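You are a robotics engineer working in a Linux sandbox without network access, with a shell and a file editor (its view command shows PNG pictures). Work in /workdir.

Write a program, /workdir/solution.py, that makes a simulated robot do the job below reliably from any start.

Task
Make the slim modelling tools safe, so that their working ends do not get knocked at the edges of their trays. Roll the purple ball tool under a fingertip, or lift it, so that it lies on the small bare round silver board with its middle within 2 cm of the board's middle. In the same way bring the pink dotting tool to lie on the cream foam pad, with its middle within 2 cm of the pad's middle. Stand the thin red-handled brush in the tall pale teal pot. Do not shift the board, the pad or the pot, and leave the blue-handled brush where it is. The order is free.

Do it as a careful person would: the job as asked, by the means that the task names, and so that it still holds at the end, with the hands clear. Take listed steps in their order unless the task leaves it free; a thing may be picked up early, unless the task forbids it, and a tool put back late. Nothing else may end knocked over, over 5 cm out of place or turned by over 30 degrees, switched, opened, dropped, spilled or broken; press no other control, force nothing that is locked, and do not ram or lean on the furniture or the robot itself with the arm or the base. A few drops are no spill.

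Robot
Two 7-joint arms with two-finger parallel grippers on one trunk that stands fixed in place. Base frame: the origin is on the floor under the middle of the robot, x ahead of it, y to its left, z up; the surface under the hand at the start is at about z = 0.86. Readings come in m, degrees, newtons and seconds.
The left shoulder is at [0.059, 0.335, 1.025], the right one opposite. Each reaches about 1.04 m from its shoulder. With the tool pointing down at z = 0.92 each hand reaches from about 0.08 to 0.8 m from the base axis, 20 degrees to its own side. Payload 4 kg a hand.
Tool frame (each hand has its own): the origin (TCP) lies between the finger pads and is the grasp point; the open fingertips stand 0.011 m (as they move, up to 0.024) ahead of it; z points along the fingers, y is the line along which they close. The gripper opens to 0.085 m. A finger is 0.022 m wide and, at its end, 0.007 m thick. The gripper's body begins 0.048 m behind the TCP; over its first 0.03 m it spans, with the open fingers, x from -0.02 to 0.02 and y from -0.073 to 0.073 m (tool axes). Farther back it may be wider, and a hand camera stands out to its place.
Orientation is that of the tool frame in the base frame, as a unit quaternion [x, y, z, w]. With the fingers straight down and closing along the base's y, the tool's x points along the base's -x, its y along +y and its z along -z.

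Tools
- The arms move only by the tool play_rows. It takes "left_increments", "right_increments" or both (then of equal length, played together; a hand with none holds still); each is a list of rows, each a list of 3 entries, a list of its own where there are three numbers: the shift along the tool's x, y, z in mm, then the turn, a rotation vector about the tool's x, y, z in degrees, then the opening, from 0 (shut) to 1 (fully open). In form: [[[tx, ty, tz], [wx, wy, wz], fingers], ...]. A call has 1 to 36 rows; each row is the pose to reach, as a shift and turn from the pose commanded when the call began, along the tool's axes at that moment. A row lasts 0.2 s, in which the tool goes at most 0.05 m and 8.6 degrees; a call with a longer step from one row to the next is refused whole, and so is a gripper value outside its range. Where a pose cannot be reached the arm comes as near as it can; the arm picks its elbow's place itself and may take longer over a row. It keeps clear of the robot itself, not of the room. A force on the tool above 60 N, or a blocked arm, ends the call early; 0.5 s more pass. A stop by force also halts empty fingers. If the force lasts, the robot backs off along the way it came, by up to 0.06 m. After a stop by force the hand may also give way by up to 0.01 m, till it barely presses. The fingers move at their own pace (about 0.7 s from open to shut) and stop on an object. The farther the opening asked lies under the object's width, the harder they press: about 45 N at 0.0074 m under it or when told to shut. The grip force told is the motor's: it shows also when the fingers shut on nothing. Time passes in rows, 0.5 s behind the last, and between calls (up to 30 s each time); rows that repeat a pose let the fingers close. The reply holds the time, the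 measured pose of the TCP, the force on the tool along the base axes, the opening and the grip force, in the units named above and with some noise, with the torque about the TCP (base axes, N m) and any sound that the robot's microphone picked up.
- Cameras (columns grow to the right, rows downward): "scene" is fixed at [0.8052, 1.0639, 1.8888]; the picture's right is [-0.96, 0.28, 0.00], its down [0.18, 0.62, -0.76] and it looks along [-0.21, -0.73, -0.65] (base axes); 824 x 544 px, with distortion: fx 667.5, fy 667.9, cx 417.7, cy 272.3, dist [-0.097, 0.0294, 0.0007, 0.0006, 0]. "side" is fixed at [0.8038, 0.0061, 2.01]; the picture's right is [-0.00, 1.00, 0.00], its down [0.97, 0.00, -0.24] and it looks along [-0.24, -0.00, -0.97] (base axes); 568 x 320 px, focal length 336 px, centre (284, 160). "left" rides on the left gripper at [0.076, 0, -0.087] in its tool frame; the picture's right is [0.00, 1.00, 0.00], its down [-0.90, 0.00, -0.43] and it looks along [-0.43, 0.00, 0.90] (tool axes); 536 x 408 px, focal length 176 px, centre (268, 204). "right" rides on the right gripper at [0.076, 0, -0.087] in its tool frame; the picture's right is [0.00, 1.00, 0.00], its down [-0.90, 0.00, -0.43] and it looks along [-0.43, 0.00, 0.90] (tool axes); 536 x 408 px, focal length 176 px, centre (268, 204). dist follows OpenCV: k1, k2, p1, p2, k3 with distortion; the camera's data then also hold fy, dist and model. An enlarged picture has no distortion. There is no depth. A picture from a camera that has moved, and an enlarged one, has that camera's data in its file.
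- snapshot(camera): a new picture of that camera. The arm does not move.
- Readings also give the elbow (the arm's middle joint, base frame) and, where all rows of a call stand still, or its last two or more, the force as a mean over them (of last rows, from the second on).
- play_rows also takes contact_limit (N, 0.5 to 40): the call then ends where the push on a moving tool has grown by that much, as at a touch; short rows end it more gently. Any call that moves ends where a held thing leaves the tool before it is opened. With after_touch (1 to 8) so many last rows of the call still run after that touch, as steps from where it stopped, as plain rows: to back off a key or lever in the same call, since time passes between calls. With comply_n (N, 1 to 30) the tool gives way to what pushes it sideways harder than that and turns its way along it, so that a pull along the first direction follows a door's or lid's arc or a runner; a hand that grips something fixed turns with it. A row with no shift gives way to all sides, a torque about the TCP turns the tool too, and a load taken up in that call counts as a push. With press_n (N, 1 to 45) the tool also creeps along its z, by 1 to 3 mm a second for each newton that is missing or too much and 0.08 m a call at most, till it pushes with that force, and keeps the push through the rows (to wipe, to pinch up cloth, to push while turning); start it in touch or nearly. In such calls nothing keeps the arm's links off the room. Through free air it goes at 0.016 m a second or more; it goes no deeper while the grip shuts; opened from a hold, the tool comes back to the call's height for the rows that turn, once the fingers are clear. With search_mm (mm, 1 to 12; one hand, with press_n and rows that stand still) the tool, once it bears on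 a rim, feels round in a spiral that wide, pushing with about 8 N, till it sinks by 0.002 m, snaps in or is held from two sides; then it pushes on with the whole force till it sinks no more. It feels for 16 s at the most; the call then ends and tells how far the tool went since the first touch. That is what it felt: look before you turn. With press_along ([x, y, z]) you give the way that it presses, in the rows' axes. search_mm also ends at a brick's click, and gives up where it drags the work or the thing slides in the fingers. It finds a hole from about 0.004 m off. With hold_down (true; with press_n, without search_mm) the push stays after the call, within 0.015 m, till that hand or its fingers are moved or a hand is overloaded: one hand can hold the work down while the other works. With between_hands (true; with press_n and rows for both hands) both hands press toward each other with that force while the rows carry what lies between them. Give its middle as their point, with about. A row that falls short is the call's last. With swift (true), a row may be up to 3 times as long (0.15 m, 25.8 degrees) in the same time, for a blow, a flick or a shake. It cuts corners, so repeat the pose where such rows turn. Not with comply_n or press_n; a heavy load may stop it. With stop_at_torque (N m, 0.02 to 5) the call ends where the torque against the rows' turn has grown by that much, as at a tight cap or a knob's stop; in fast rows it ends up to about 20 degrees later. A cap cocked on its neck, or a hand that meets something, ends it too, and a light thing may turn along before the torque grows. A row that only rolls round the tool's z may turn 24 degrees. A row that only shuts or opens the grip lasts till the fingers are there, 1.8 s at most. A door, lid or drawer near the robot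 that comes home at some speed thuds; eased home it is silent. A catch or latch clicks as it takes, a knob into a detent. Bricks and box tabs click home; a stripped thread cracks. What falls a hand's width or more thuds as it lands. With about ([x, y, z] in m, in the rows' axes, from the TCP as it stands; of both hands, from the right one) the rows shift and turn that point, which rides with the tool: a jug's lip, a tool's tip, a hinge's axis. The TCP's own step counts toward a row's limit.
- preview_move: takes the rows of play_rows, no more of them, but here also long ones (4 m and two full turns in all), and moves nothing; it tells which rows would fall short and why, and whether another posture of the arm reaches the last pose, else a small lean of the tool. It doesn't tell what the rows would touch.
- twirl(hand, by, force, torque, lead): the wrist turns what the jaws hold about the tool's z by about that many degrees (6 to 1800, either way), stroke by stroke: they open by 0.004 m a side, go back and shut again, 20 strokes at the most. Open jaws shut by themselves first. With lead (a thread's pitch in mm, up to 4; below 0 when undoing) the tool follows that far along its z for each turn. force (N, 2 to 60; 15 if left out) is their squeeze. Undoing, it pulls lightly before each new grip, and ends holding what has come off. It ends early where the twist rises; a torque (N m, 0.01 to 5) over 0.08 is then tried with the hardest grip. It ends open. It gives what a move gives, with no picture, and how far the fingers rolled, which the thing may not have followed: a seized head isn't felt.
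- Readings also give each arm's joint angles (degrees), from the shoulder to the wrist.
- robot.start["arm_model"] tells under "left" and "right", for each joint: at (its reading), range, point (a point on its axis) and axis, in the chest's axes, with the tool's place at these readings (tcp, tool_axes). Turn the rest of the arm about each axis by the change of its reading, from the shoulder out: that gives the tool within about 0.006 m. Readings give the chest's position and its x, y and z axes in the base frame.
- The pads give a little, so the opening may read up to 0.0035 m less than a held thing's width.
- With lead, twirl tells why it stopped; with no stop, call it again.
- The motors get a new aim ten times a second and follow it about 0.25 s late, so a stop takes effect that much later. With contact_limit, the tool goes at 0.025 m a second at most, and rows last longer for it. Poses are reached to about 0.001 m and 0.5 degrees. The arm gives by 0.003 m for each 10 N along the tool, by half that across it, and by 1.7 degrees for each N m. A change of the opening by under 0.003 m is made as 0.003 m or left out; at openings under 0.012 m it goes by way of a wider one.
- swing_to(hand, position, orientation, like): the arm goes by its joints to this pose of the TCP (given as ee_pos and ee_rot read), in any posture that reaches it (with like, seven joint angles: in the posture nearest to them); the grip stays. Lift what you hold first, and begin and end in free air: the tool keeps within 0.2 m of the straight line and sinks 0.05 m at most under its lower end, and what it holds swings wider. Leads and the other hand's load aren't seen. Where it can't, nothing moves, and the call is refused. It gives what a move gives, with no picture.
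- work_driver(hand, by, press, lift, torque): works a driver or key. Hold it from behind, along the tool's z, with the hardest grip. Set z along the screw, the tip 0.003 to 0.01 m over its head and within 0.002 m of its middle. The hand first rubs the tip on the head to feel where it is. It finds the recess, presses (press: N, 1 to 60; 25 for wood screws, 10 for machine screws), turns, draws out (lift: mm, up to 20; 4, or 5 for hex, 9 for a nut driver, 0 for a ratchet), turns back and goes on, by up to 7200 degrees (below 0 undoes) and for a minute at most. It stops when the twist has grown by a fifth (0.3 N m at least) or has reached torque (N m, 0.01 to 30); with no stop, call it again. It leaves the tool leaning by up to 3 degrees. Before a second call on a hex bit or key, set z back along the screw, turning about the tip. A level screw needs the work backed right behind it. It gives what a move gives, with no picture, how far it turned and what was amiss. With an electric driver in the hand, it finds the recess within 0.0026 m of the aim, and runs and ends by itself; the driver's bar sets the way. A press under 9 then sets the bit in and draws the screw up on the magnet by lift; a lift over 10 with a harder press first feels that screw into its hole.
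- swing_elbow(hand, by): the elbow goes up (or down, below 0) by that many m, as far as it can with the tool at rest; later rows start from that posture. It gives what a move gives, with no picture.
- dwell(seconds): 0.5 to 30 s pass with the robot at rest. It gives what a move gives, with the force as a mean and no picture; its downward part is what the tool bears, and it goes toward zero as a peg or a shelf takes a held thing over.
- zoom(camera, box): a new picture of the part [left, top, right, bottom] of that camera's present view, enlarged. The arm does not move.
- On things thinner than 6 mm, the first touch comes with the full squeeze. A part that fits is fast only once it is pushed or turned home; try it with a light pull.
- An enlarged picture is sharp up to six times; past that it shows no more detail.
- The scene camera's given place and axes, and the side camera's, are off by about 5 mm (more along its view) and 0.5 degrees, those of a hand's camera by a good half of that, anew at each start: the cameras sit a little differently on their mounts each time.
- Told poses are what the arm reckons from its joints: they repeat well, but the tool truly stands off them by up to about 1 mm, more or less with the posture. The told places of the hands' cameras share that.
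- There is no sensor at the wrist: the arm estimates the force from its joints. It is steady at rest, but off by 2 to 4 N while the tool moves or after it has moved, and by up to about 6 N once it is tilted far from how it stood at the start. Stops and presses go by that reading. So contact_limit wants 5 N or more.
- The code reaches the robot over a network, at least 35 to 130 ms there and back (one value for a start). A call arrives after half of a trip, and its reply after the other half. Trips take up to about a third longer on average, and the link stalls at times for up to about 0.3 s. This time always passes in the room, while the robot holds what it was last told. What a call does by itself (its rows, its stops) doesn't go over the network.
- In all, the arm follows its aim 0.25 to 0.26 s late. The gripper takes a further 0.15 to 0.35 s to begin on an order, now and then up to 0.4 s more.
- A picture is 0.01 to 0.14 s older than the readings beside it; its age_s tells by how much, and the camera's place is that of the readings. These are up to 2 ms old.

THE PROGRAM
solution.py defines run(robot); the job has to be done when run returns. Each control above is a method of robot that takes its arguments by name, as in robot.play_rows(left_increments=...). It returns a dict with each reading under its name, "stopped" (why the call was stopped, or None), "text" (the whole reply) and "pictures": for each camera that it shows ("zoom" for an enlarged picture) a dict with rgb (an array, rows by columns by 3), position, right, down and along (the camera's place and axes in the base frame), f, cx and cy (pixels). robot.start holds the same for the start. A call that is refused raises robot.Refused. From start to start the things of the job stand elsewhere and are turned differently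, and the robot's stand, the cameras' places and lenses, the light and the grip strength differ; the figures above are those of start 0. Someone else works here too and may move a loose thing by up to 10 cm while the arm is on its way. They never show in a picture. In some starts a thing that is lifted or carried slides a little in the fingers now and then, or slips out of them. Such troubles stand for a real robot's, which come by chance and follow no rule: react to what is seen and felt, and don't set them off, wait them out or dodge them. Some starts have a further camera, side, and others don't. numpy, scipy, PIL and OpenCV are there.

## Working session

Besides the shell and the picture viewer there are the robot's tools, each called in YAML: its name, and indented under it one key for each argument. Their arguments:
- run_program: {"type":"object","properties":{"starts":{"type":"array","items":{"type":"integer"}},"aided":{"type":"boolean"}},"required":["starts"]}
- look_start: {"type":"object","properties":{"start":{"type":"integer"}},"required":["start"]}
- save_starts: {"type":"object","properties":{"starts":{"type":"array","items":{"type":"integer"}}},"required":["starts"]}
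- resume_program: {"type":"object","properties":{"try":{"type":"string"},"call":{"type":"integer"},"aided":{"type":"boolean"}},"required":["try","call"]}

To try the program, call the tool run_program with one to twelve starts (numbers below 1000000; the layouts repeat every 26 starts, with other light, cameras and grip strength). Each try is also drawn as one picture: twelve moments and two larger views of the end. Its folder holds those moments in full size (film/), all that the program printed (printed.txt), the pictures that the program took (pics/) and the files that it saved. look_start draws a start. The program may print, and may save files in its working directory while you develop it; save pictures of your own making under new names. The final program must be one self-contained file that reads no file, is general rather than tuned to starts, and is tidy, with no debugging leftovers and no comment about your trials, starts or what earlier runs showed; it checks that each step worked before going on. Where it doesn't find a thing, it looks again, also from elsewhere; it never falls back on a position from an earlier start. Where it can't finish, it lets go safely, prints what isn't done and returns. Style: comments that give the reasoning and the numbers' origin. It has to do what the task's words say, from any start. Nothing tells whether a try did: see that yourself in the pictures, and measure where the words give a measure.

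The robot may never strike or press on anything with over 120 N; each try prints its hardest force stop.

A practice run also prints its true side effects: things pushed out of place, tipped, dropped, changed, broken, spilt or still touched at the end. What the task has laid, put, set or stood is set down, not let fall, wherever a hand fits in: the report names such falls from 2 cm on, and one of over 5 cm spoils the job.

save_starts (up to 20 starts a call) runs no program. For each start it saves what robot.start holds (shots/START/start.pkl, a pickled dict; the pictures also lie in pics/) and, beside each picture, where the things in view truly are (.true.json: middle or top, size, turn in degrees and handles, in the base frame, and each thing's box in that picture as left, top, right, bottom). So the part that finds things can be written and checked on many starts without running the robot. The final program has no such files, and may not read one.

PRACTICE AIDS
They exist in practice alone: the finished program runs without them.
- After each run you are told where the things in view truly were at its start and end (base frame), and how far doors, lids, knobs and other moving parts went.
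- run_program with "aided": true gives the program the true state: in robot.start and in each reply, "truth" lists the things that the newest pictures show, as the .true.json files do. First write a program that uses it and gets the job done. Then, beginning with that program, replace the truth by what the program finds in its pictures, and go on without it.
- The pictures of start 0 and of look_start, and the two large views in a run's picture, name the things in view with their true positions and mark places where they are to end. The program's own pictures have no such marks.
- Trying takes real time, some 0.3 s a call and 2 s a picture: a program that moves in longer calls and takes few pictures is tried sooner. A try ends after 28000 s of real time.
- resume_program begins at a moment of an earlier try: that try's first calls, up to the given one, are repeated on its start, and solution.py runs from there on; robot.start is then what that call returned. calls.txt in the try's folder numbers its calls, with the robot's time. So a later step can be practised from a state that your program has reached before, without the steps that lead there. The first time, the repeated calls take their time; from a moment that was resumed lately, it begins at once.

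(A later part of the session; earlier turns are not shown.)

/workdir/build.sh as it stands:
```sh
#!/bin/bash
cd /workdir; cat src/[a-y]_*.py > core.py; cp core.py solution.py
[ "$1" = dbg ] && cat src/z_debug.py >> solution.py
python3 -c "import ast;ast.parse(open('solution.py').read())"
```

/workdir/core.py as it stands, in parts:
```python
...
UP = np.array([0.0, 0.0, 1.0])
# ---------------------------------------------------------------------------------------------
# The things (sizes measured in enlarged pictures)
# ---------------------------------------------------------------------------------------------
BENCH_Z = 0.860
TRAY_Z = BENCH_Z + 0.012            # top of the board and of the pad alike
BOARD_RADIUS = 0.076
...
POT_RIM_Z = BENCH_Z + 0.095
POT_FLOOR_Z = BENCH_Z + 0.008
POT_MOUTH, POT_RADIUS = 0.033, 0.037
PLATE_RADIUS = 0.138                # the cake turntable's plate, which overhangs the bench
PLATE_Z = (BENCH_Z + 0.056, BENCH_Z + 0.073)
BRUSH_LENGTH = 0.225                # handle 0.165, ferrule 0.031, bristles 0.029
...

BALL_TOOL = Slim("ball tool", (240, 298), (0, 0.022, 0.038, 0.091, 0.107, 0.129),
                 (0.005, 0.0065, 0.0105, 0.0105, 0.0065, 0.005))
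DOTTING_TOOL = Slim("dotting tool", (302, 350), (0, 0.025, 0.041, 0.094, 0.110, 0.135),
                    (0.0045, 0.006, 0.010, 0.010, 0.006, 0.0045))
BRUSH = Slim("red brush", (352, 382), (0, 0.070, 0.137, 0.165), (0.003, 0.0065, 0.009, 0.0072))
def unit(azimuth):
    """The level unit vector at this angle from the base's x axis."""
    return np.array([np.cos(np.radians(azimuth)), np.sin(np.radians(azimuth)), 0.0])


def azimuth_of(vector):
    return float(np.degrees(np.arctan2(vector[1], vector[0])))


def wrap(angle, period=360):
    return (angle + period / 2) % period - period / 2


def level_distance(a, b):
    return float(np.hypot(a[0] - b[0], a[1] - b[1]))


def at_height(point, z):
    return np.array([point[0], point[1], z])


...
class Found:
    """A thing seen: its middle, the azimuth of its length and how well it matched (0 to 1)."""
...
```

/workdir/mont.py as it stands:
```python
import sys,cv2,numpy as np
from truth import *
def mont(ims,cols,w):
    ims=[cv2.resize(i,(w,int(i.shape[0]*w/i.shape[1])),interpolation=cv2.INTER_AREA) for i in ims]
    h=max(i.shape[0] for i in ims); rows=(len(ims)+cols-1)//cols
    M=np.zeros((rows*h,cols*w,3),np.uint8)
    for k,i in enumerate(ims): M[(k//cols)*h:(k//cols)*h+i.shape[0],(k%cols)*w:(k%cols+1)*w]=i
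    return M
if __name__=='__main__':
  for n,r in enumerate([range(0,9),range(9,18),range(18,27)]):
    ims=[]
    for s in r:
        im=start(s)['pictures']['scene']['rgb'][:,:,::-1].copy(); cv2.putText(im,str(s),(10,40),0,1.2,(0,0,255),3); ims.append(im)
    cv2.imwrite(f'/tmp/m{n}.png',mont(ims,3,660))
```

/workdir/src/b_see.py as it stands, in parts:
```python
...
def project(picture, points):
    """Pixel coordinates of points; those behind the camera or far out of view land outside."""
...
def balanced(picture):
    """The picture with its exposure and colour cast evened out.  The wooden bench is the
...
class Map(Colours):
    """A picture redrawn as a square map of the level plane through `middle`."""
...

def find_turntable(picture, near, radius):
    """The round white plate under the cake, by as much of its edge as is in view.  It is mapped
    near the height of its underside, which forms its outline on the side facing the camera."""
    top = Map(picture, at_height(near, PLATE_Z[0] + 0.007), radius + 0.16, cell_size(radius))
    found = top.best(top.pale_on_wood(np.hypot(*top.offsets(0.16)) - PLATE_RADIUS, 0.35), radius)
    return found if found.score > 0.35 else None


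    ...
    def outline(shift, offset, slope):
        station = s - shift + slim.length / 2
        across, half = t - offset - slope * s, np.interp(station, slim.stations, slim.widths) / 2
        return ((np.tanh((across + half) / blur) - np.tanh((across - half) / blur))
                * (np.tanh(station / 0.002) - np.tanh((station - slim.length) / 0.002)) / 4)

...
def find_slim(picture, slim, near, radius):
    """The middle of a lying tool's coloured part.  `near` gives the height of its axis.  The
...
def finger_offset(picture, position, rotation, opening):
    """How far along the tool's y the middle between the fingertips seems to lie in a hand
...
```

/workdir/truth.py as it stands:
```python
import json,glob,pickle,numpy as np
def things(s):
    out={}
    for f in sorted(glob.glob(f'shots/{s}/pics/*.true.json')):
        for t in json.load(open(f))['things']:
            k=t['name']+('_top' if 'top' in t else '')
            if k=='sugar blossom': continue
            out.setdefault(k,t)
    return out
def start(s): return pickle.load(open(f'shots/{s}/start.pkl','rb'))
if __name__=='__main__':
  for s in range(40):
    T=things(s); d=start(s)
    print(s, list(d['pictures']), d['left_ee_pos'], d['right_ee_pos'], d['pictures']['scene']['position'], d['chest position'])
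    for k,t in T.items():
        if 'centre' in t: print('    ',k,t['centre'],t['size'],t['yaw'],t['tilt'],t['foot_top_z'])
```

```bash
cd /workdir && cat > src/c_move.py <<'E'


# ---------------------------------------------------------------------------------------------
# Moving
# ---------------------------------------------------------------------------------------------

FULL_OPENING = 0.085
TIP_AHEAD, TIP_HALF_WIDTH = 0.024, 0.011        # the fingertips when nearly shut, from the TCP
UPPER_ARM, FOREARM, WRIST_TO_TCP = 0.421, 0.314, 0.3095     # from the arm model
TRAVEL_Z = BENCH_Z + 0.25       # the fingertips then pass 4 cm over the cake, the tallest thing
TOUCH = 7.0                     # N; the force reading is off by up to 6 N


class Trouble(Exception):
    """A step has not worked; the text says how."""


@dataclass
class Pose:
    """A place of the TCP.  `facing` is the azimuth of the hand's camera side, and `pitch` tips
    the fingers from straight down toward that side.  The fingers always close level."""
    position: np.ndarray
    facing: float
    pitch: float = 0.0

    @property
    def axes(self):
        """The tool's x, y and z as rows."""
        ahead, (c, s, _) = unit(self.facing), unit(self.pitch)
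        return np.array([c * ahead + s * UP, unit(self.facing - 90), s * ahead - c * UP])

    @property
    def rotation(self):
        return Rotation.from_matrix(self.axes.T)

    def place(self, points):
        """From the tool's frame into the base frame."""
        return self.position + np.asarray(points) @ self.axes

    def local(self, points):
        """From the base frame into the tool's frame."""
        return (np.asarray(points) - self.position) @ self.axes.T

    def moved(self, shift):
        return Pose(self.position + shift, self.facing, self.pitch)

    def backed(self, distance):
        """Drawn back along the fingers."""
        return self.moved(-distance * self.axes[2])

    def backed_to(self, z):
        return self.backed(max(z - self.position[2], 0) / unit(self.pitch)[0])


def pose_with(point, at, facing, pitch):
    """The pose that brings a point of the tool's frame to a place."""
    turned = Pose(np.zeros(3), facing, pitch)
    return turned.moved(at - turned.place(point))


class Hand:
    """One arm with its gripper and camera."""

    def __init__(self, robot, side):
        self.robot, self.side, self.reading = robot, side, robot.start
        self.shoulder = np.add(robot.start["chest position"], robot.start["arm_model"][side]["point"][1])
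        self.opening = FULL_OPENING
        self.camera_error = 0.0
        # The camera in the tool's frame, for aiming enlarged pictures.
        picture, inverse = robot.start["pictures"][side], self.rotation.inv()
        self.camera = {**picture, "position": inverse.apply(picture["position"] - self.position),
                       **{axis: inverse.apply(picture[axis]) for axis in ("right", "down", "along")}}

    @property
    def position(self):
        return np.array(self.reading[f"{self.side}_ee_pos"])

    @property
    def rotation(self):
        return Rotation.from_quat(self.reading[f"{self.side}_ee_rot"])

    @property
    def pose(self):
        x, y, z = self.rotation.as_matrix().T
        return Pose(self.position, azimuth_of(y) + 90, np.degrees(np.arctan2(x[2], -z[2])))

    @property
    def holding(self):
        """Shut on nothing, the opening reads 0; on the thinnest part gripped it reads 3 mm or more."""
        return self.opening == 0 and self.reading[f"{self.side}_width"] > 0.002

    def heading(self, pose):
        """The azimuth in which the arm is stretched out."""
        return azimuth_of(pose.backed(WRIST_TO_TCP).position - self.shoulder)

    def can_reach(self, pose):
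        """Whether the arm, elbow up, takes this pose with some margin to its limits (full
        stretch 0.735, wrist bend 117, wrist roll 175) and without straightening its wrist."""
        x, _, z = pose.axes
        wrist = pose.position - WRIST_TO_TCP * z - self.shoulder
        span = np.linalg.norm(wrist)
        if not 0.29 < span < 0.715:
            return False
        line = wrist / span
        upward = UP - line[2] * line
        along = (UPPER_ARM ** 2 - FOREARM ** 2 + span ** 2) / (2 * span)
        elbow = along * line + np.sqrt(UPPER_ARM ** 2 - along ** 2) * upward / np.linalg.norm(upward)
        forearm = (wrist - elbow) / FOREARM
        bend = np.arccos(forearm @ z)
        return 20 < np.degrees(bend) < 110 and forearm @ x / np.sin(bend) > np.cos(np.radians(140))

    def drawn_in(self, pose):
        """The pose, shifted toward the shoulder by as little as brings it within reach."""
        shifted = (pose.moved(-by * unit(self.heading(pose))) for by in np.arange(0, 0.15, 0.01))
        return next(filter(self.can_reach, shifted), pose)

    def sweep(self, start, end):
        """The change of facing, taken the way round that keeps off the wrist roll's end stop,
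        which lies where the camera points back along the arm."""
        before, after = self.heading(start), self.heading(end)
        return wrap(end.facing - after) - wrap(start.facing - before) + wrap(after - before)

    def steps(self, start, end, step, turn):
        """How many steps of this mean length and turn lead from one pose to the other."""
        return int(max(np.linalg.norm(end.position - start.position) / step,
                       np.hypot(self.sweep(start, end), end.pitch - start.pitch) / turn)) + 1

    def between(self, start, end, shares):
        sweep = self.sweep(start, end)
        return [Pose(start.position + share * (end.position - start.position), start.facing + share * sweep,
                     start.pitch + share * (end.pitch - start.pitch)) for share in shares]

    def play(self, poses, **options):
        """One call through these poses.  Returns why it was stopped, if it was."""
        origin, inverse = self.position, self.rotation.inv()
        rows = [[(1000 * inverse.apply(pose.position - origin)).tolist(),
                 (inverse * pose.rotation).as_rotvec(degrees=True).tolist(),
                 self.opening / FULL_OPENING] for pose in poses]
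        self.reading = self.robot.play_rows(**{f"{self.side}_increments": rows}, **options)
        return self.reading["stopped"]

    def glide(self, end, step, **options):
        """Go straight to a pose, easing in and out.  The middle rows are 1.5 times the mean, so
        `step` and 5.5 degrees stay within a row's limits, and 30 rows within half a turn."""
        start = self.pose
        count = self.steps(start, end, step, 5.5)
        calls = -(-count // 30)
        time = np.linspace(0, 1, -(-count // calls) + 1)[1:]
        for call in range(calls):
            poses = self.between(start, end, (call + time * time * (3 - 2 * time)) / calls)
            stopped = self.play(poses + poses[-1:], **options)
            if stopped:
                return stopped
        return None

    def move(self, *poses):
        """Go through free air from pose to pose."""
        for pose in poses:
            was_holding = self.holding
            stopped = self.glide(pose, 0.02 if was_holding else 0.03)
            if was_holding and not self.holding:
                raise Trouble("it slipped out of the fingers")
            if stopped:
                raise Trouble(f"a move was stopped: {stopped}")
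            if np.linalg.norm(self.position - pose.position) > 0.01:
                raise Trouble("the arm could not reach a pose")

    def feel(self, pose):
        """Go slowly to a pose near things, and stop at a touch.  Returns how far short it ended."""
        self.glide(pose, 0.003, contact_limit=TOUCH)
        return float(np.linalg.norm(self.position - pose.position))

    def set_fingers(self, opening):
        self.opening = opening
        self.reading = self.robot.play_rows(
            **{f"{self.side}_increments": [[[0, 0, 0], [0, 0, 0], opening / FULL_OPENING]] * 3})

    def rise(self, z):
        """Draw the hand back along its fingers to this height."""
        if self.position[2] < z - 0.005:
            self.move(self.drawn_in(self.pose.backed_to(z)))

    def park(self):
        """Go high up on the arm's own side, into the elbow-up posture with the wrist roll in the
        middle of its range.  A swing may sink by 5 cm, so it begins that much higher."""
        home = Pose(np.array([0.36, 1.25 * self.shoulder[1], TRAVEL_Z + 0.05]), 0)
        self.rise(home.position[2])
        try:
            self.reading = self.robot.swing_to(
                hand=self.side, position=home.position.tolist(),
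                orientation=home.rotation.as_quat().tolist(), like=[-16, 5, 0, 85, 0, 90, 0])
        except self.robot.Refused:
            self.move(home)

    def corrected(self, picture):
        shift = self.camera_error * self.rotation.apply([0, 1, 0])
        return balanced({**picture, "position": picture["position"] - shift})

    def snapshot(self):
        return self.corrected(self.robot.snapshot(camera=self.side)["pictures"][self.side])

    def look(self, target, half, calibrate=False):
        """An enlarged picture of all within `half` of a target.  With `calibrate`, the camera's
        told place is first corrected by where the fingertips appear in it."""
        ring = target + half * np.array([unit(azimuth) for azimuth in range(0, 360, 30)])
        pixels = project(self.camera, self.rotation.inv().apply(ring - self.position))
        size = np.array(self.camera["rgb"].shape[1::-1])
        low = np.clip(pixels.min(axis=0), 0, size - 40)
        high = np.clip(pixels.max(axis=0), low + 40, size)
        picture = self.robot.zoom(camera=self.side, box=[int(v) for v in (*low, *high)])["pictures"]["zoom"]
        if calibrate:
            self.camera_error = finger_offset(balanced(picture), self.position, self.rotation, self.opening)
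        return self.corrected(picture)

    def view_of(self, target, z):
        """A pose at this height, as upright as reach allows, with the target in the middle of
        the part of the picture that the gripper leaves free (5 cm to the camera's side)."""
        facing = azimuth_of(target - self.shoulder)
        views = [pose_with([0.05, 0, 0], target, facing, pitch).backed_to(z) for pitch in range(0, 51, 10)]
        view = next(filter(self.can_reach, views), None)
        if view is None:
            raise Trouble("it lies out of reach")
        return view
E
cat > src/d_plan.py <<'E'


# ---------------------------------------------------------------------------------------------
# Keeping clear
# ---------------------------------------------------------------------------------------------

TIP_GAP = 0.0008        # fingertips over the ground in a pinch: about the arm's own error
HOVER = 0.045           # from a pinch back to where the hand takes its last look
LIFT = 0.030            # over all flat things, yet under the turntable's plate
AMPLE = 0.020           # more clearance than this counts for nothing
BRUSH_OPENING = 0.019   # 5 mm to spare on each side of the handle; the blue brush may lie close by
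TOOL_OPENING = 0.028


def gripper_points(opening):
    """Points on the hand's outline in the tool's frame, from its sections across z."""
    w = opening / 2
    sections = [  # z, least x, greatest x, half width in y
        (0.024, -0.011, 0.011, w + 0.007), (0.0175, -0.011, 0.011, w + 0.013),
        (0.0, -0.012, 0.012, w + 0.016), (-0.012, -0.0135, 0.0135, w + 0.024),
        (-0.023, -0.0135, 0.0135, w + 0.031), (-0.036, -0.0195, 0.0195, w + 0.038),
        (-0.050, -0.02, 0.02, w + 0.046), (-0.069, -0.02, 0.02, 0.066),
        (-0.085, -0.038, 0.038, 0.042), (-0.085, -0.054, 0.097, 0.022), (-0.117, -0.054, 0.097, 0.022),
        (-0.137, -0.045, 0.077, 0.045), (-0.168, -0.045, 0.077, 0.045), (-0.22, -0.045, 0.045, 0.045)]
    return np.array([(x, y, z) for z, low, high, half in sections
                     for x in np.linspace(low, high, 3 + int((high - low) / 0.03))
                     for y in np.linspace(-half, half, 5)])


def brush_points(brush):
    """Points along a lying brush, from the end of its handle to the tip of its bristles."""
    stations = np.linspace(0, BRUSH_LENGTH, 16) - BRUSH.length / 2
    return brush.middle + stations[:, None] * unit(brush.azimuth)


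def clearance(points, cylinders):
    """The least distance from points to upright cylinders (middle, radius, bottom, top)."""
    least = AMPLE
    for middle, radius, bottom, top in cylinders:
        out = np.hypot(points[..., 0] - middle[0], points[..., 1] - middle[1]) - radius
        over = np.maximum(bottom - points[..., 2], points[..., 2] - top)
        distance = np.hypot(np.maximum(out, 0), np.maximum(over, 0)) + np.minimum(np.maximum(out, over), 0)
        least = min(least, distance.min())
    return least


def route_clearance(hand, route, points, cylinders):
    """The least clearance of points of the tool's frame along a route; -1 if it is out of reach."""
    poses = route[:1]
    for start, end in zip(route, route[1:]):
        poses += hand.between(start, end, np.linspace(0, 1, hand.steps(start, end, 0.015, 8) + 1)[1:])
    if not all(map(hand.can_reach, poses[::3] + route)):
        return -1.0
    return clearance(np.array([pose.place(points) for pose in poses]), cylinders)


def pinch(point, ground, facing, pitch):
    """The pose that has the fingertips' lowest corners just over the ground at this point."""
    corner = [-TIP_HALF_WIDTH * np.sign(pitch), 0, TIP_AHEAD]
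    return pose_with(corner, at_height(point, ground + TIP_GAP), facing, pitch)


def approach(hand, grasp, z):
    """The way down to a grasp from this height."""
    return [hand.drawn_in(grasp.backed_to(z)), grasp.backed(HOVER), grasp]


class Floor:
    """How much bare bench there is round each place, as far as a picture shows it."""

    def __init__(self, picture, middle, half, step, but=None):
        self.map = Map(picture, at_height(middle, BENCH_Z), half, step)
        bare = np.uint8((self.map.wood > 0.5) & self.map.seen)
        if but is not None:     # the red brush itself is not in the way
            ends = self.cells(brush_points(but)[[0, -1]])
            cv2.line(bare, *(tuple(int(v) for v in end) for end in ends), 1, round(0.020 / step))
        self.room = step * cv2.distanceTransform(np.pad(cv2.medianBlur(bare, 3), 1), cv2.DIST_L2, 5)[1:-1, 1:-1]

    def cells(self, points):
        cells = np.rint((points - self.map.middle)[..., :2] / self.map.step).astype(int) + self.map.n
        return np.clip(cells, 0, 2 * self.map.n)

    def room_at(self, points):
        cells = self.cells(points)
        return self.room[cells[..., 1], cells[..., 0]]


@dataclass
class BrushGrasp:
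    """A pinch at a station along the brush, with the camera toward the handle or the bristles."""
    station: float
    toward_handle: bool
    pitch: float

    def pose(self, brush):
        point = brush.middle + (self.station - BRUSH.length / 2) * unit(brush.azimuth)
        return pinch(point, BENCH_Z, brush.azimuth + 180 * self.toward_handle, self.pitch)

    def clearance(self, hand, brush, cylinders):
        route = approach(hand, self.pose(brush), TRAVEL_Z)
        return route_clearance(hand, route, gripper_points(BRUSH_OPENING), cylinders)


# To stand the brush up, the hand holds its thick part and leans toward the bristles.  It then
# needs little tilt over the pot, and its camera sees both the handle's end and the pot's mouth.
STANDING_GRASPS = [BrushGrasp(station, True, pitch) for pitch in (30, 25, 35) for station in (0.135, 0.145)]
# Any pinch on the handle, where that is 6 mm or thicker, will do to bring it to a better place.
FETCHING_GRASPS = [BrushGrasp(station, toward_handle, pitch) for pitch in (0, 10, 20, 30, 40)
                   for station in (0.13, 0.145, 0.115, 0.16, 0.10, 0.085, 0.07) for toward_handle in (False, True)]


def best_brush_grasp(hand, brush, grasps, cylinders, floor):
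    """The grasp with the most room for the hand and its fingertips, and that room.  Fingertips
    need less than the hand does, since they are placed by a close look."""
    def room(grasp):
        pose = grasp.pose(brush)
        tips = pose.place([(x, y, TIP_AHEAD) for x in (-TIP_HALF_WIDTH, 0, TIP_HALF_WIDTH)
                           for y in (-BRUSH_OPENING / 2 - 0.007, BRUSH_OPENING / 2 + 0.007)])
        free = grasp.clearance(hand, brush, cylinders)
        return min(free, 0.008 + 2 * floor.room_at(tips).min()) + 0.01 * free

    grasp = max(grasps, key=lambda grasp: round(room(grasp), 4))
    return grasp, room(grasp)


def carrying_route(hand, start, goal, points, cylinders):
    """The clearest of a few simple routes, and its clearance.  It stays low where it can, so
    that a thing that slips has not far to fall; it may first step aside, out from under the
    turntable's plate; else it goes over the top."""
    asides = [[]] + [[start.moved(by * unit(azimuth))] for by in (0.04, 0.08) for azimuth in range(0, 360, 45)]
    routes = [[start, *aside, goal] for aside in asides]
    for aside in asides:
        ends = [(aside or [start])[0], goal]
        routes.append([start, *aside, *(hand.drawn_in(end.moved(UP * max(TRAVEL_Z - end.position[2], 0)))
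                                        for end in ends), goal])
    # No route can be clearer than its own beginning.
    enough = 0.8 * clearance(start.place(points), cylinders)
    best = (-np.inf, None)
    for route in routes:
        best = max(best, (route_clearance(hand, route, points, cylinders), route), key=lambda pair: pair[0])
        if best[0] >= enough:
            break
    return best[1][1:], best[0]


def resting_places(hand, brush, grasp, cylinders, floor):
    """Places on bare bench, best first, where the brush can be laid down from this grasp and
    taken again for standing up."""
    middles = floor.map.points[::5, ::5].reshape(-1, 3) + UP * BRUSH.radius
    places = []
    for azimuth in range(0, 360, 15):
        line = brush_points(Found(np.zeros(3), azimuth, 0))
        room = np.minimum(floor.room_at(middles[:, None] + line).min(axis=1), 0.06)
        # Room to roll counts most, then a short way and a small turn.
        merit = (room - 0.05 * np.linalg.norm(middles - brush.middle, axis=1)
                 - 0.00003 * abs(wrap(azimuth - brush.azimuth)))
        places += [Found(middles[i], azimuth, merit[i]) for i in np.flatnonzero(room > 0.02)]
    for place in sorted(places, key=lambda place: -place.score):
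        grasps = (STANDING_GRASPS[0], grasp)
        if (all(hand.can_reach(g.pose(place)) for g in grasps)
                and all(g.clearance(hand, place, cylinders) >= AMPLE for g in grasps)):
            yield place
E
cat > src/e_job.py <<'E'


# ---------------------------------------------------------------------------------------------
# The job
# ---------------------------------------------------------------------------------------------

CENTRED = 0.011         # a tool counts as centred within this; the task allows 2 cm
LEAN = 26               # of the brush when let go; at rest in the pot it leans by 36
ATTEMPTS = 8


@dataclass(frozen=True)
class Thing:
    """Something to look for: its finder, its height and the radius of its outline."""
    name: str
    find: object
    z: float
    radius: float


def lying(slim, ground):
    return Thing(slim.name, lambda picture, near, radius: find_slim(
        picture, slim, at_height(near, ground + slim.radius), radius), ground + slim.radius, slim.length / 2)


BOARD = Thing("board", find_board, TRAY_Z, BOARD_RADIUS)
PAD = Thing("pad", find_pad, TRAY_Z, 0.10)
POT = Thing("pot", find_pot, POT_RIM_Z, POT_RADIUS)
TURNTABLE = Thing("turntable", find_turntable, PLATE_Z[0], PLATE_RADIUS)
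BALL, DOTTER, RED_BRUSH = lying(BALL_TOOL, TRAY_Z), lying(DOTTING_TOOL, TRAY_Z), lying(BRUSH, BENCH_Z)


class Job:
    def __init__(self, robot):
        self.robot = robot
        self.hands = [Hand(robot, "left"), Hand(robot, "right")]
        self.hand = None            # the one at work; the other is parked
        self.seen = {}              # where each thing was last seen
        self.height = TRAVEL_Z
        self.first_views = [balanced(robot.start["pictures"][camera]) for camera in ("right", "left", "side", "scene")
                            if camera in robot.start["pictures"]]

    # -- finding things ------------------------------------------------------------------------

    def take_hand(self, place):
        """Put the arm that is nearer to this place to work."""
        nearer = min(self.hands, key=lambda hand: level_distance(hand.shoulder, place))
        if self.hand and level_distance(self.hand.shoulder, place) < level_distance(nearer.shoulder, place) + 0.04:
            return self.hand
        if self.hand:
            self.hand.park()
        self.hand = nearer
        return nearer

    def go_over(self, place):
        hand = self.take_hand(place)
        hand.rise(self.height)
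        hand.move(hand.view_of(place, self.height))
        return hand

    def wide_views(self):
        """The first pictures, then new ones from the fixed cameras and from along the bench."""
        yield from self.first_views
        for camera in ("side", "scene"):
            if camera in self.robot.start["pictures"]:
                yield balanced(self.robot.snapshot(camera=camera)["pictures"][camera])
        for x, y in ((0.45, -0.3), (0.7, -0.2), (0.5, -0.55), (0.45, 0.0), (0.45, 0.3), (0.7, 0.2)):
            yield self.go_over(np.array([x, y, BENCH_Z])).snapshot()

    def guesses(self, thing, near=None):
        """Where a thing may be: where it was last seen, then wherever a wide view suggests."""
        if thing in self.seen:
            yield self.seen[thing].middle
        middle, radius = (np.array([0.55, -0.1, 0]), 0.65) if near is None else (near, 0.22)
        for picture in self.wide_views():
            found = thing.find(picture, middle, radius)
            if found:
                yield found.middle

    def locate(self, thing, near=None):
        """Find a thing by a close look from above.  Returns it and the picture."""
        tried = []
        for guess in self.guesses(thing, near):
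            if any(level_distance(guess, place) < 0.04 for place in tried):
                continue
            tried.append(guess)
            for _ in range(3):
                try:
                    hand = self.go_over(at_height(guess, thing.z))
                except Trouble:
                    break
                picture = hand.look(at_height(guess, thing.z), 0.17)
                found = thing.find(picture, guess, 0.14)
                if found is None:
                    break
                if level_distance(found.middle, guess) < 0.06:      # else it may be cut off
                    self.seen[thing] = found
                    return found, picture
                guess = found.middle
        raise Trouble(f"the {thing.name} was not found")

    def cylinders(self):
        """The tall things seen so far, as upright cylinders."""
        shapes = []
        if TURNTABLE in self.seen:      # its foot, its plate, the cake's board and the cake
            middle = self.seen[TURNTABLE].middle
            shapes += [(middle, 0.100, BENCH_Z, BENCH_Z + 0.083), (middle, PLATE_RADIUS, *PLATE_Z),
                       (middle, 0.080, BENCH_Z, BENCH_Z + 0.183)]
        if POT in self.seen:
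            shapes.append((self.seen[POT].middle, POT_RADIUS, BENCH_Z, POT_RIM_Z))
        return shapes

    # -- taking and laying down ----------------------------------------------------------------

    def pick_up(self, thing, found, grasp_for, opening):
        """Pinch a lying thing.  `grasp_for` gives the pose for a sighting of it.  Returns the last sighting."""
        hand = self.hand
        hand.set_fingers(opening)
        hand.move(*approach(hand, grasp_for(found), self.height)[:2])
        picture = hand.look(found.middle, thing.radius + 0.04, calibrate=True)
        again = thing.find(picture, found.middle, 0.04)
        if again is None or level_distance(again.middle, found.middle) > 0.02 \
                or abs(wrap(again.azimuth - found.azimuth, 180)) > 10:
            raise Trouble(f"the {thing.name} is no longer where it was")
        again.azimuth = found.azimuth + wrap(again.azimuth - found.azimuth, 180)
        grasp = grasp_for(again)
        hand.move(grasp.backed(0.025))
        short = hand.feel(grasp)
        if short > 0.004:
            raise Trouble("the fingers met something on the way down")
        hand.set_fingers(0)
        if not hand.holding:
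            raise Trouble(f"the fingers missed the {thing.name}")
        return again

    def lay_down(self, pose, opening):
        hand = self.hand
        hand.feel(pose)
        hand.set_fingers(opening)
        hand.move(hand.pose.backed(HOVER))

    # -- the two modelling tools ---------------------------------------------------------------

    def centre_tool(self, tool, tray):
        """Bring a tool to the middle of its tray.  Returns True if it was found to be there."""
        found, picture = self.locate(tool)
        place = tray.find(picture, found.middle, 0.12)
        if place is None:
            place, _ = self.locate(tray, found.middle)
            found, _ = self.locate(tool)
        self.seen[tray] = place
        if level_distance(found.middle, place.middle) < CENTRED:
            return True
        hand = self.hand
        turn = wrap(place.azimuth - found.azimuth, 180) if tray is PAD else 0
        heading = azimuth_of(found.middle - hand.shoulder)
        flip = 180 * (abs(wrap(found.azimuth + turn / 2 - heading)) > 90)
        found = self.pick_up(tool, found, lambda f: pinch(f.middle, TRAY_Z, f.azimuth + flip, 0), TOOL_OPENING)
        hand.move(hand.pose.moved(UP * LIFT))
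        goal = pinch(place.middle, TRAY_Z, found.azimuth + flip + turn, 0)
        hand.move(goal.moved(UP * LIFT))
        picture = hand.look(place.middle, 0.15)
        self.lay_down(goal, 0.022)
        self.seen[tool] = Found(at_height(place.middle, tool.z), goal.facing, 0)
        return False

    # -- the brush -----------------------------------------------------------------------------

    def find_turntable(self, picture):
        views = [picture] if TURNTABLE in self.seen else [picture, *self.first_views]
        if TURNTABLE not in self.seen:
            sightings = [find_turntable(view, np.array([0.65, -0.3, 0]), 0.45) for view in views]
            best = max(filter(None, sightings), key=lambda found: found.score, default=None)
            if best is None:
                return
            self.seen[TURNTABLE] = best
        self.seen[TURNTABLE] = find_turntable(picture, self.seen[TURNTABLE].middle, 0.04) or self.seen[TURNTABLE]

    def stand_brush(self):
        pot, picture = self.locate(POT)
        if self.hand.inserted if hasattr(self.hand, "inserted") else False:
            return True
        bench_view = self.hand.snapshot()
        brush, picture = self.locate(RED_BRUSH)
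        hand = self.hand
        self.find_turntable(hand.snapshot())
        cylinders = self.cylinders()
        floor = Floor(picture, brush.middle, 0.17, 0.001, but=brush)
        grasp, room = best_brush_grasp(hand, brush, STANDING_GRASPS, cylinders, floor)
        if room < 0.012:
            grasp, room = best_brush_grasp(hand, brush, FETCHING_GRASPS, cylinders, floor)
            self.fetch_brush(brush, grasp, Floor(bench_view, pot.middle, 0.35, 0.003, but=brush))
        else:
            self.put_in_pot(brush, grasp, pot)
        return False

    def fetch_brush(self, brush, grasp, floor):
        hand, cylinders = self.hand, self.cylinders()
        start = grasp.pose(brush)
        points = np.vstack([gripper_points(0.009), start.local(brush_points(brush))])
        best = None
        for place, _ in zip(resting_places(hand, brush, grasp, cylinders, floor), range(5)):
            route, free = carrying_route(hand, start.moved(UP * LIFT), grasp.pose(place).moved(UP * LIFT), points, cylinders)
            if best is None or free > best[0] + 0.002:
                best = free, route, place
        free, route, place = best
        self.pick_up(RED_BRUSH, brush, grasp.pose, BRUSH_OPENING)
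        hand.move(hand.pose.moved(UP * LIFT), *route)
        self.seen[RED_BRUSH] = place
        self.lay_down(grasp.pose(place), BRUSH_OPENING)

    def put_in_pot(self, brush, grasp, pot):
        hand, cylinders = self.hand, self.cylinders()
        start = grasp.pose(brush)
        held = start.local(brush_points(brush))
        points = np.vstack([gripper_points(0.009), held])
        pitch = LEAN + grasp.pitch - 90

        def poses(facing, middle, end):
            side = unit(facing)
            return [pose_with(end, at_height(middle + off * side, z), facing, pitch) for off, z in
                    ((-0.012, POT_RIM_Z + 0.03), (-0.012, POT_RIM_Z - 0.015), (0.020, POT_FLOOR_Z + 0.004))]

        heading = azimuth_of(pot.middle - hand.shoulder)
        options = []
        for off in (110, -110, 90, -90, 130, -130, 70, -70):
            way = poses(heading + off, pot.middle, held[0])
            free = route_clearance(hand, way, gripper_points(0.03), cylinders)
            if free > 0:
                route, clear = carrying_route(hand, start.moved(UP * LIFT), way[0], points, cylinders)
                turn = abs(hand.sweep(start, way[0]))
                options.append((min(free, clear) - 0.00002 * turn, heading + off, route))
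        _, facing, route = max(options, key=lambda option: option[0])
        self.pick_up(RED_BRUSH, brush, grasp.pose, BRUSH_OPENING)
        hand.move(hand.pose.moved(UP * LIFT), *route)
        picture = hand.look(pot.middle, 0.09)
        way = poses(facing, pot.middle, held[0])
        hand.feel(way[1])
        hand.feel(way[2])
        picture = hand.look(pot.middle, 0.09)
        hand.set_fingers(0.03)
        hand.move(hand.pose.backed(0.06))
        picture = hand.look(pot.middle, 0.12)
        self.height = TRAVEL_Z + 0.03
        hand.inserted = True

    def attempt(self, name, step):
        for _ in range(ATTEMPTS):
            try:
                if step():
                    return True
            except Trouble as trouble:
                print(f"{name}: {trouble}")
                if self.hand:
                    self.hand.set_fingers(0.02)
                    self.hand.move(self.hand.pose.backed(HOVER))
        return False


def run(robot):
    job = Job(robot)
    for hand in job.hands:
        hand.park()
    job.attempt("ball tool", lambda: job.centre_tool(BALL, BOARD))
    job.attempt("dotting tool", lambda: job.centre_tool(DOTTER, PAD))
    job.attempt("brush", job.stand_brush)
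    job.hand.park()
E
cat > src/z_debug.py <<'E'


# ===== development only =====
import pickle as _pk, time as _time
_KEY = {"ball tool": "ball", "small cake board": "board", "dotting tool": "dot", "drying pad": "pad", "dusting brush": "brush", "glue brush": "blue", "brush pot": "pot"}
class _Proxy:
    def __init__(self, robot):
        self._r = robot; self.start = robot.start; self.Refused = robot.Refused; self.n = 0; self.log = []
    def __getattr__(self, name):
        f = getattr(self._r, name)
        def call(**kw):
            self.n += 1
            r = f(**kw)
            self.log.append((self.n, name, kw, {k: ({c: {a: b for a, b in p.items() if a != "rgb"} for c, p in v.items()} if k == "pictures" else v) for k, v in r.items()}))
            if r.get("stopped"):
                print(f"  [{self.n}] t={r.get('time_s')} STOP {r['stopped']}")
            return r
        return call
_run = run
def run(robot):
    p = _Proxy(robot)
    try:
        _run(p)
    finally:
        _pk.dump(p.log, open("log.pkl", "wb"))
        print("calls", p.n, "cpu", round(_time.process_time(), 1))
E
./build.sh dbg && python3 -c "import solution"
```

```text
(no output)
```

run_program:
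  starts: [0]
  aided: true

```text
start 0: the program ran to its end; ended at 184 s after 94 calls; force stops 0; side effects: none; picture: runs/007_start0/film.png
truly, at the start (base frame, m): ball tool middle [0.529, 0.396, 0.877], turned -40.0 degrees; small cake board middle [0.504, 0.365, 0.866], turned -40.0 degrees; dotting tool middle [0.505, 0.03, 0.877], turned -90.0 degrees; cream drying pad top [0.55, 0.03, 0.872], turned -90.0 degrees; dusting brush middle [0.79, -0.195, 0.865], turned 1.0 degrees; brush pot top [0.456, -0.37, 0.868], turned -10.0 degrees; brush pot middle [0.456, -0.37, 0.908], turned -10.0 degrees; drying pad middle [0.55, 0.03, 0.866], turned -90.0 degrees; sugar blossom middle [0.748, 0.318, 0.877], turned -67.0 degrees; sugar blossom middle [0.746, 0.351, 0.877], turned -44.0 degrees
truly, at the end (base frame, m): ball tool middle [0.501, 0.366, 0.877], turned -40.0 degrees; small cake board middle [0.503, 0.364, 0.866], turned -40.0 degrees; dotting tool middle [0.55, 0.03, 0.877], turned -90.0 degrees; cream drying pad top [0.55, 0.03, 0.872], turned -90.0 degrees; dusting brush middle [0.453, -0.402, 0.963], turned -95.0 degrees; brush pot top [0.456, -0.37, 0.868], turned -10.0 degrees; brush pot middle [0.456, -0.37, 0.908], turned -10.0 degrees
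truly, parts that move: turntable plate turns from 0 (shut) to 360 (open) degrees: -0 at the start, -0 to -0 on the way, -0 at the end
calls 94 cpu 19.2
```

View /workdir/runs/007_start0/film.png

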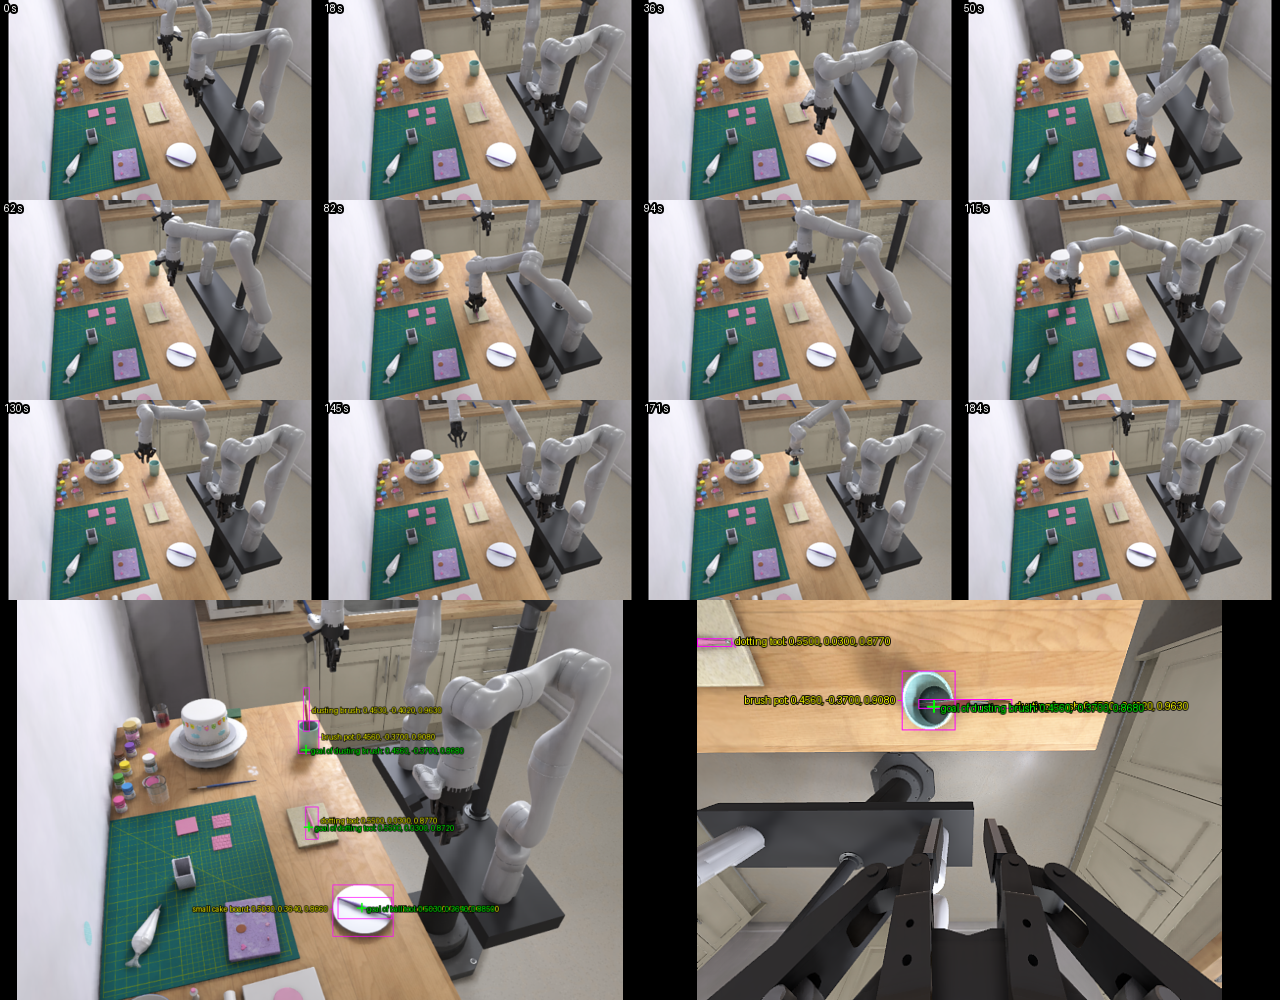

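```bash
cd /workdir; ls runs/007_start0 runs/007_start0/pics; cut -c1-150 runs/007_start0/calls.txt | head -100
```

```text
runs/007_start0:
calls.txt
film
film.png
log.pkl
pics
printed.txt
solution.py

runs/007_start0/pics:
000_left.json
000_left.png
000_right.json
000_right.png
000_scene.json
000_scene.png
000_side.json
000_side.png
008_zoom.json
008_zoom.png
013_zoom.json
013_zoom.png
019_zoom.json
019_zoom.png
026_zoom.json
026_zoom.png
034_zoom.json
034_zoom.png
036_zoom.json
036_zoom.png
042_zoom.json
042_zoom.png
049_zoom.json
049_zoom.png
057_zoom.json
057_zoom.png
062_zoom.json
062_zoom.png
063_right.json
063_right.png
066_zoom.json
066_zoom.png
067_right.json
067_right.png
072_zoom.json
072_zoom.png
086_zoom.json
086_zoom.png
087_right.json
087_right.png
089_zoom.json
089_zoom.png
091_right.json
091_right.png
096_zoom.json
096_zoom.png
106_zoom.json
106_zoom.png
110_zoom.json
110_zoom.png
113_zoom.json
113_zoom.png
117_zoom.json
117_zoom.png
1 1.7 s play_rows
2 9.5 s swing_to
3 10.6 s play_rows
4 18.0 s swing_to
5 22.5 s play_rows
6 22.6 s zoom
7 26.0 s play_rows
8 29.1 s swing_to
9 30.9 s play_rows
10 31.0 s zoom
11 33.5 s play_rows
12 36.2 s play_rows
13 38.2 s play_rows
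14 38.3 s zoom
15 39.5 s play_rows
16 42.2 s play_rows
17 44.0 s play_rows
18 45.2 s play_rows
19 46.7 s play_rows
20 46.8 s zoom
21 49.6 s play_rows
22 51.3 s play_rows
23 52.5 s play_rows
24 54.6 s play_rows
25 57.0 s play_rows
26 57.2 s zoom
27 62.0 s play_rows
28 62.1 s zoom
29 65.2 s play_rows
30 68.3 s play_rows
31 70.3 s play_rows
32 70.5 s zoom
33 71.6 s play_rows
34 74.2 s play_rows
35 76.1 s play_rows
36 77.3 s play_rows
37 78.8 s play_rows
38 78.9 s zoom
39 81.8 s play_rows
40 83.6 s play_rows
41 84.8 s play_rows
42 86.9 s play_rows
43 89.9 s play_rows
44 90.1 s zoom
45 93.9 s play_rows
46 96.7 s swing_to
47 98.1 s play_rows
48 98.3 s zoom
49 98.6 s snapshot
50 103.0 s play_rows
51 103.1 s zoom
52 104.1 s snapshot
53 107.5 s play_rows
54 108.7 s play_rows
55 111.0 s play_rows
56 111.1 s zoom
57 112.4 s play_rows
58 115.0 s play_rows
59 116.6 s play_rows
60 117.9 s play_rows
61 122.1 s play_rows
62 124.9 s play_rows
63 126.6 s play_rows
64 127.8 s play_rows
65 130.1 s play_rows
66 134.1 s play_rows
67 134.2 s zoom
68 134.6 s snapshot
69 136.8 s play_rows
70 136.9 s zoom
71 138.1 s snapshot
72 140.7 s play_rows
73 144.5 s play_rows
74 146.9 s play_rows
75 147.1 s zoom
76 148.3 s play_rows
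77 150.9 s play_rows
78 152.8 s play_rows
79 154.0 s play_rows
80 156.8 s play_rows
81 160.1 s play_rows
82 161.1 s play_rows
83 161.2 s zoom
84 165.3 s play_rows
85 171.2 s play_rows
86 171.3 s zoom
87 173.1 s play_rows
88 174.6 s play_rows
89 174.7 s zoom
90 176.5 s play_rows
91 180.9 s play_rows
92 181.1 s zoom
93 182.3 s play_rows
94 183.9 s swing_to
```

```bash
cd /workdir && cat > zs.py <<'E'
import sys,glob,cv2
from mont import mont
d=glob.glob(f'runs/{sys.argv[1]}*')[0]
fs=sorted(f for f in glob.glob(d+'/pics/*.png') if not f.split('/')[-1].startswith('000'))
if len(sys.argv)>2: fs=fs[int(sys.argv[2]):int(sys.argv[3]) if len(sys.argv)>3 else None]
ims=[]
for f in fs:
    im=cv2.imread(f); im=cv2.copyMakeBorder(im,0,max(0,408-im.shape[0]),0,max(0,536-im.shape[1]),cv2.BORDER_CONSTANT)
    cv2.putText(im,f.split('/')[-1][:-4],(5,25),0,.9,(0,0,255),2); ims.append(im)
cols=5 if len(ims)>12 else 4 if len(ims)>6 else 3
cv2.imwrite('/tmp/z.png',mont(ims,cols,1600//cols)); print(len(fs))
E
python3 zs.py 007
```

```text
23
```

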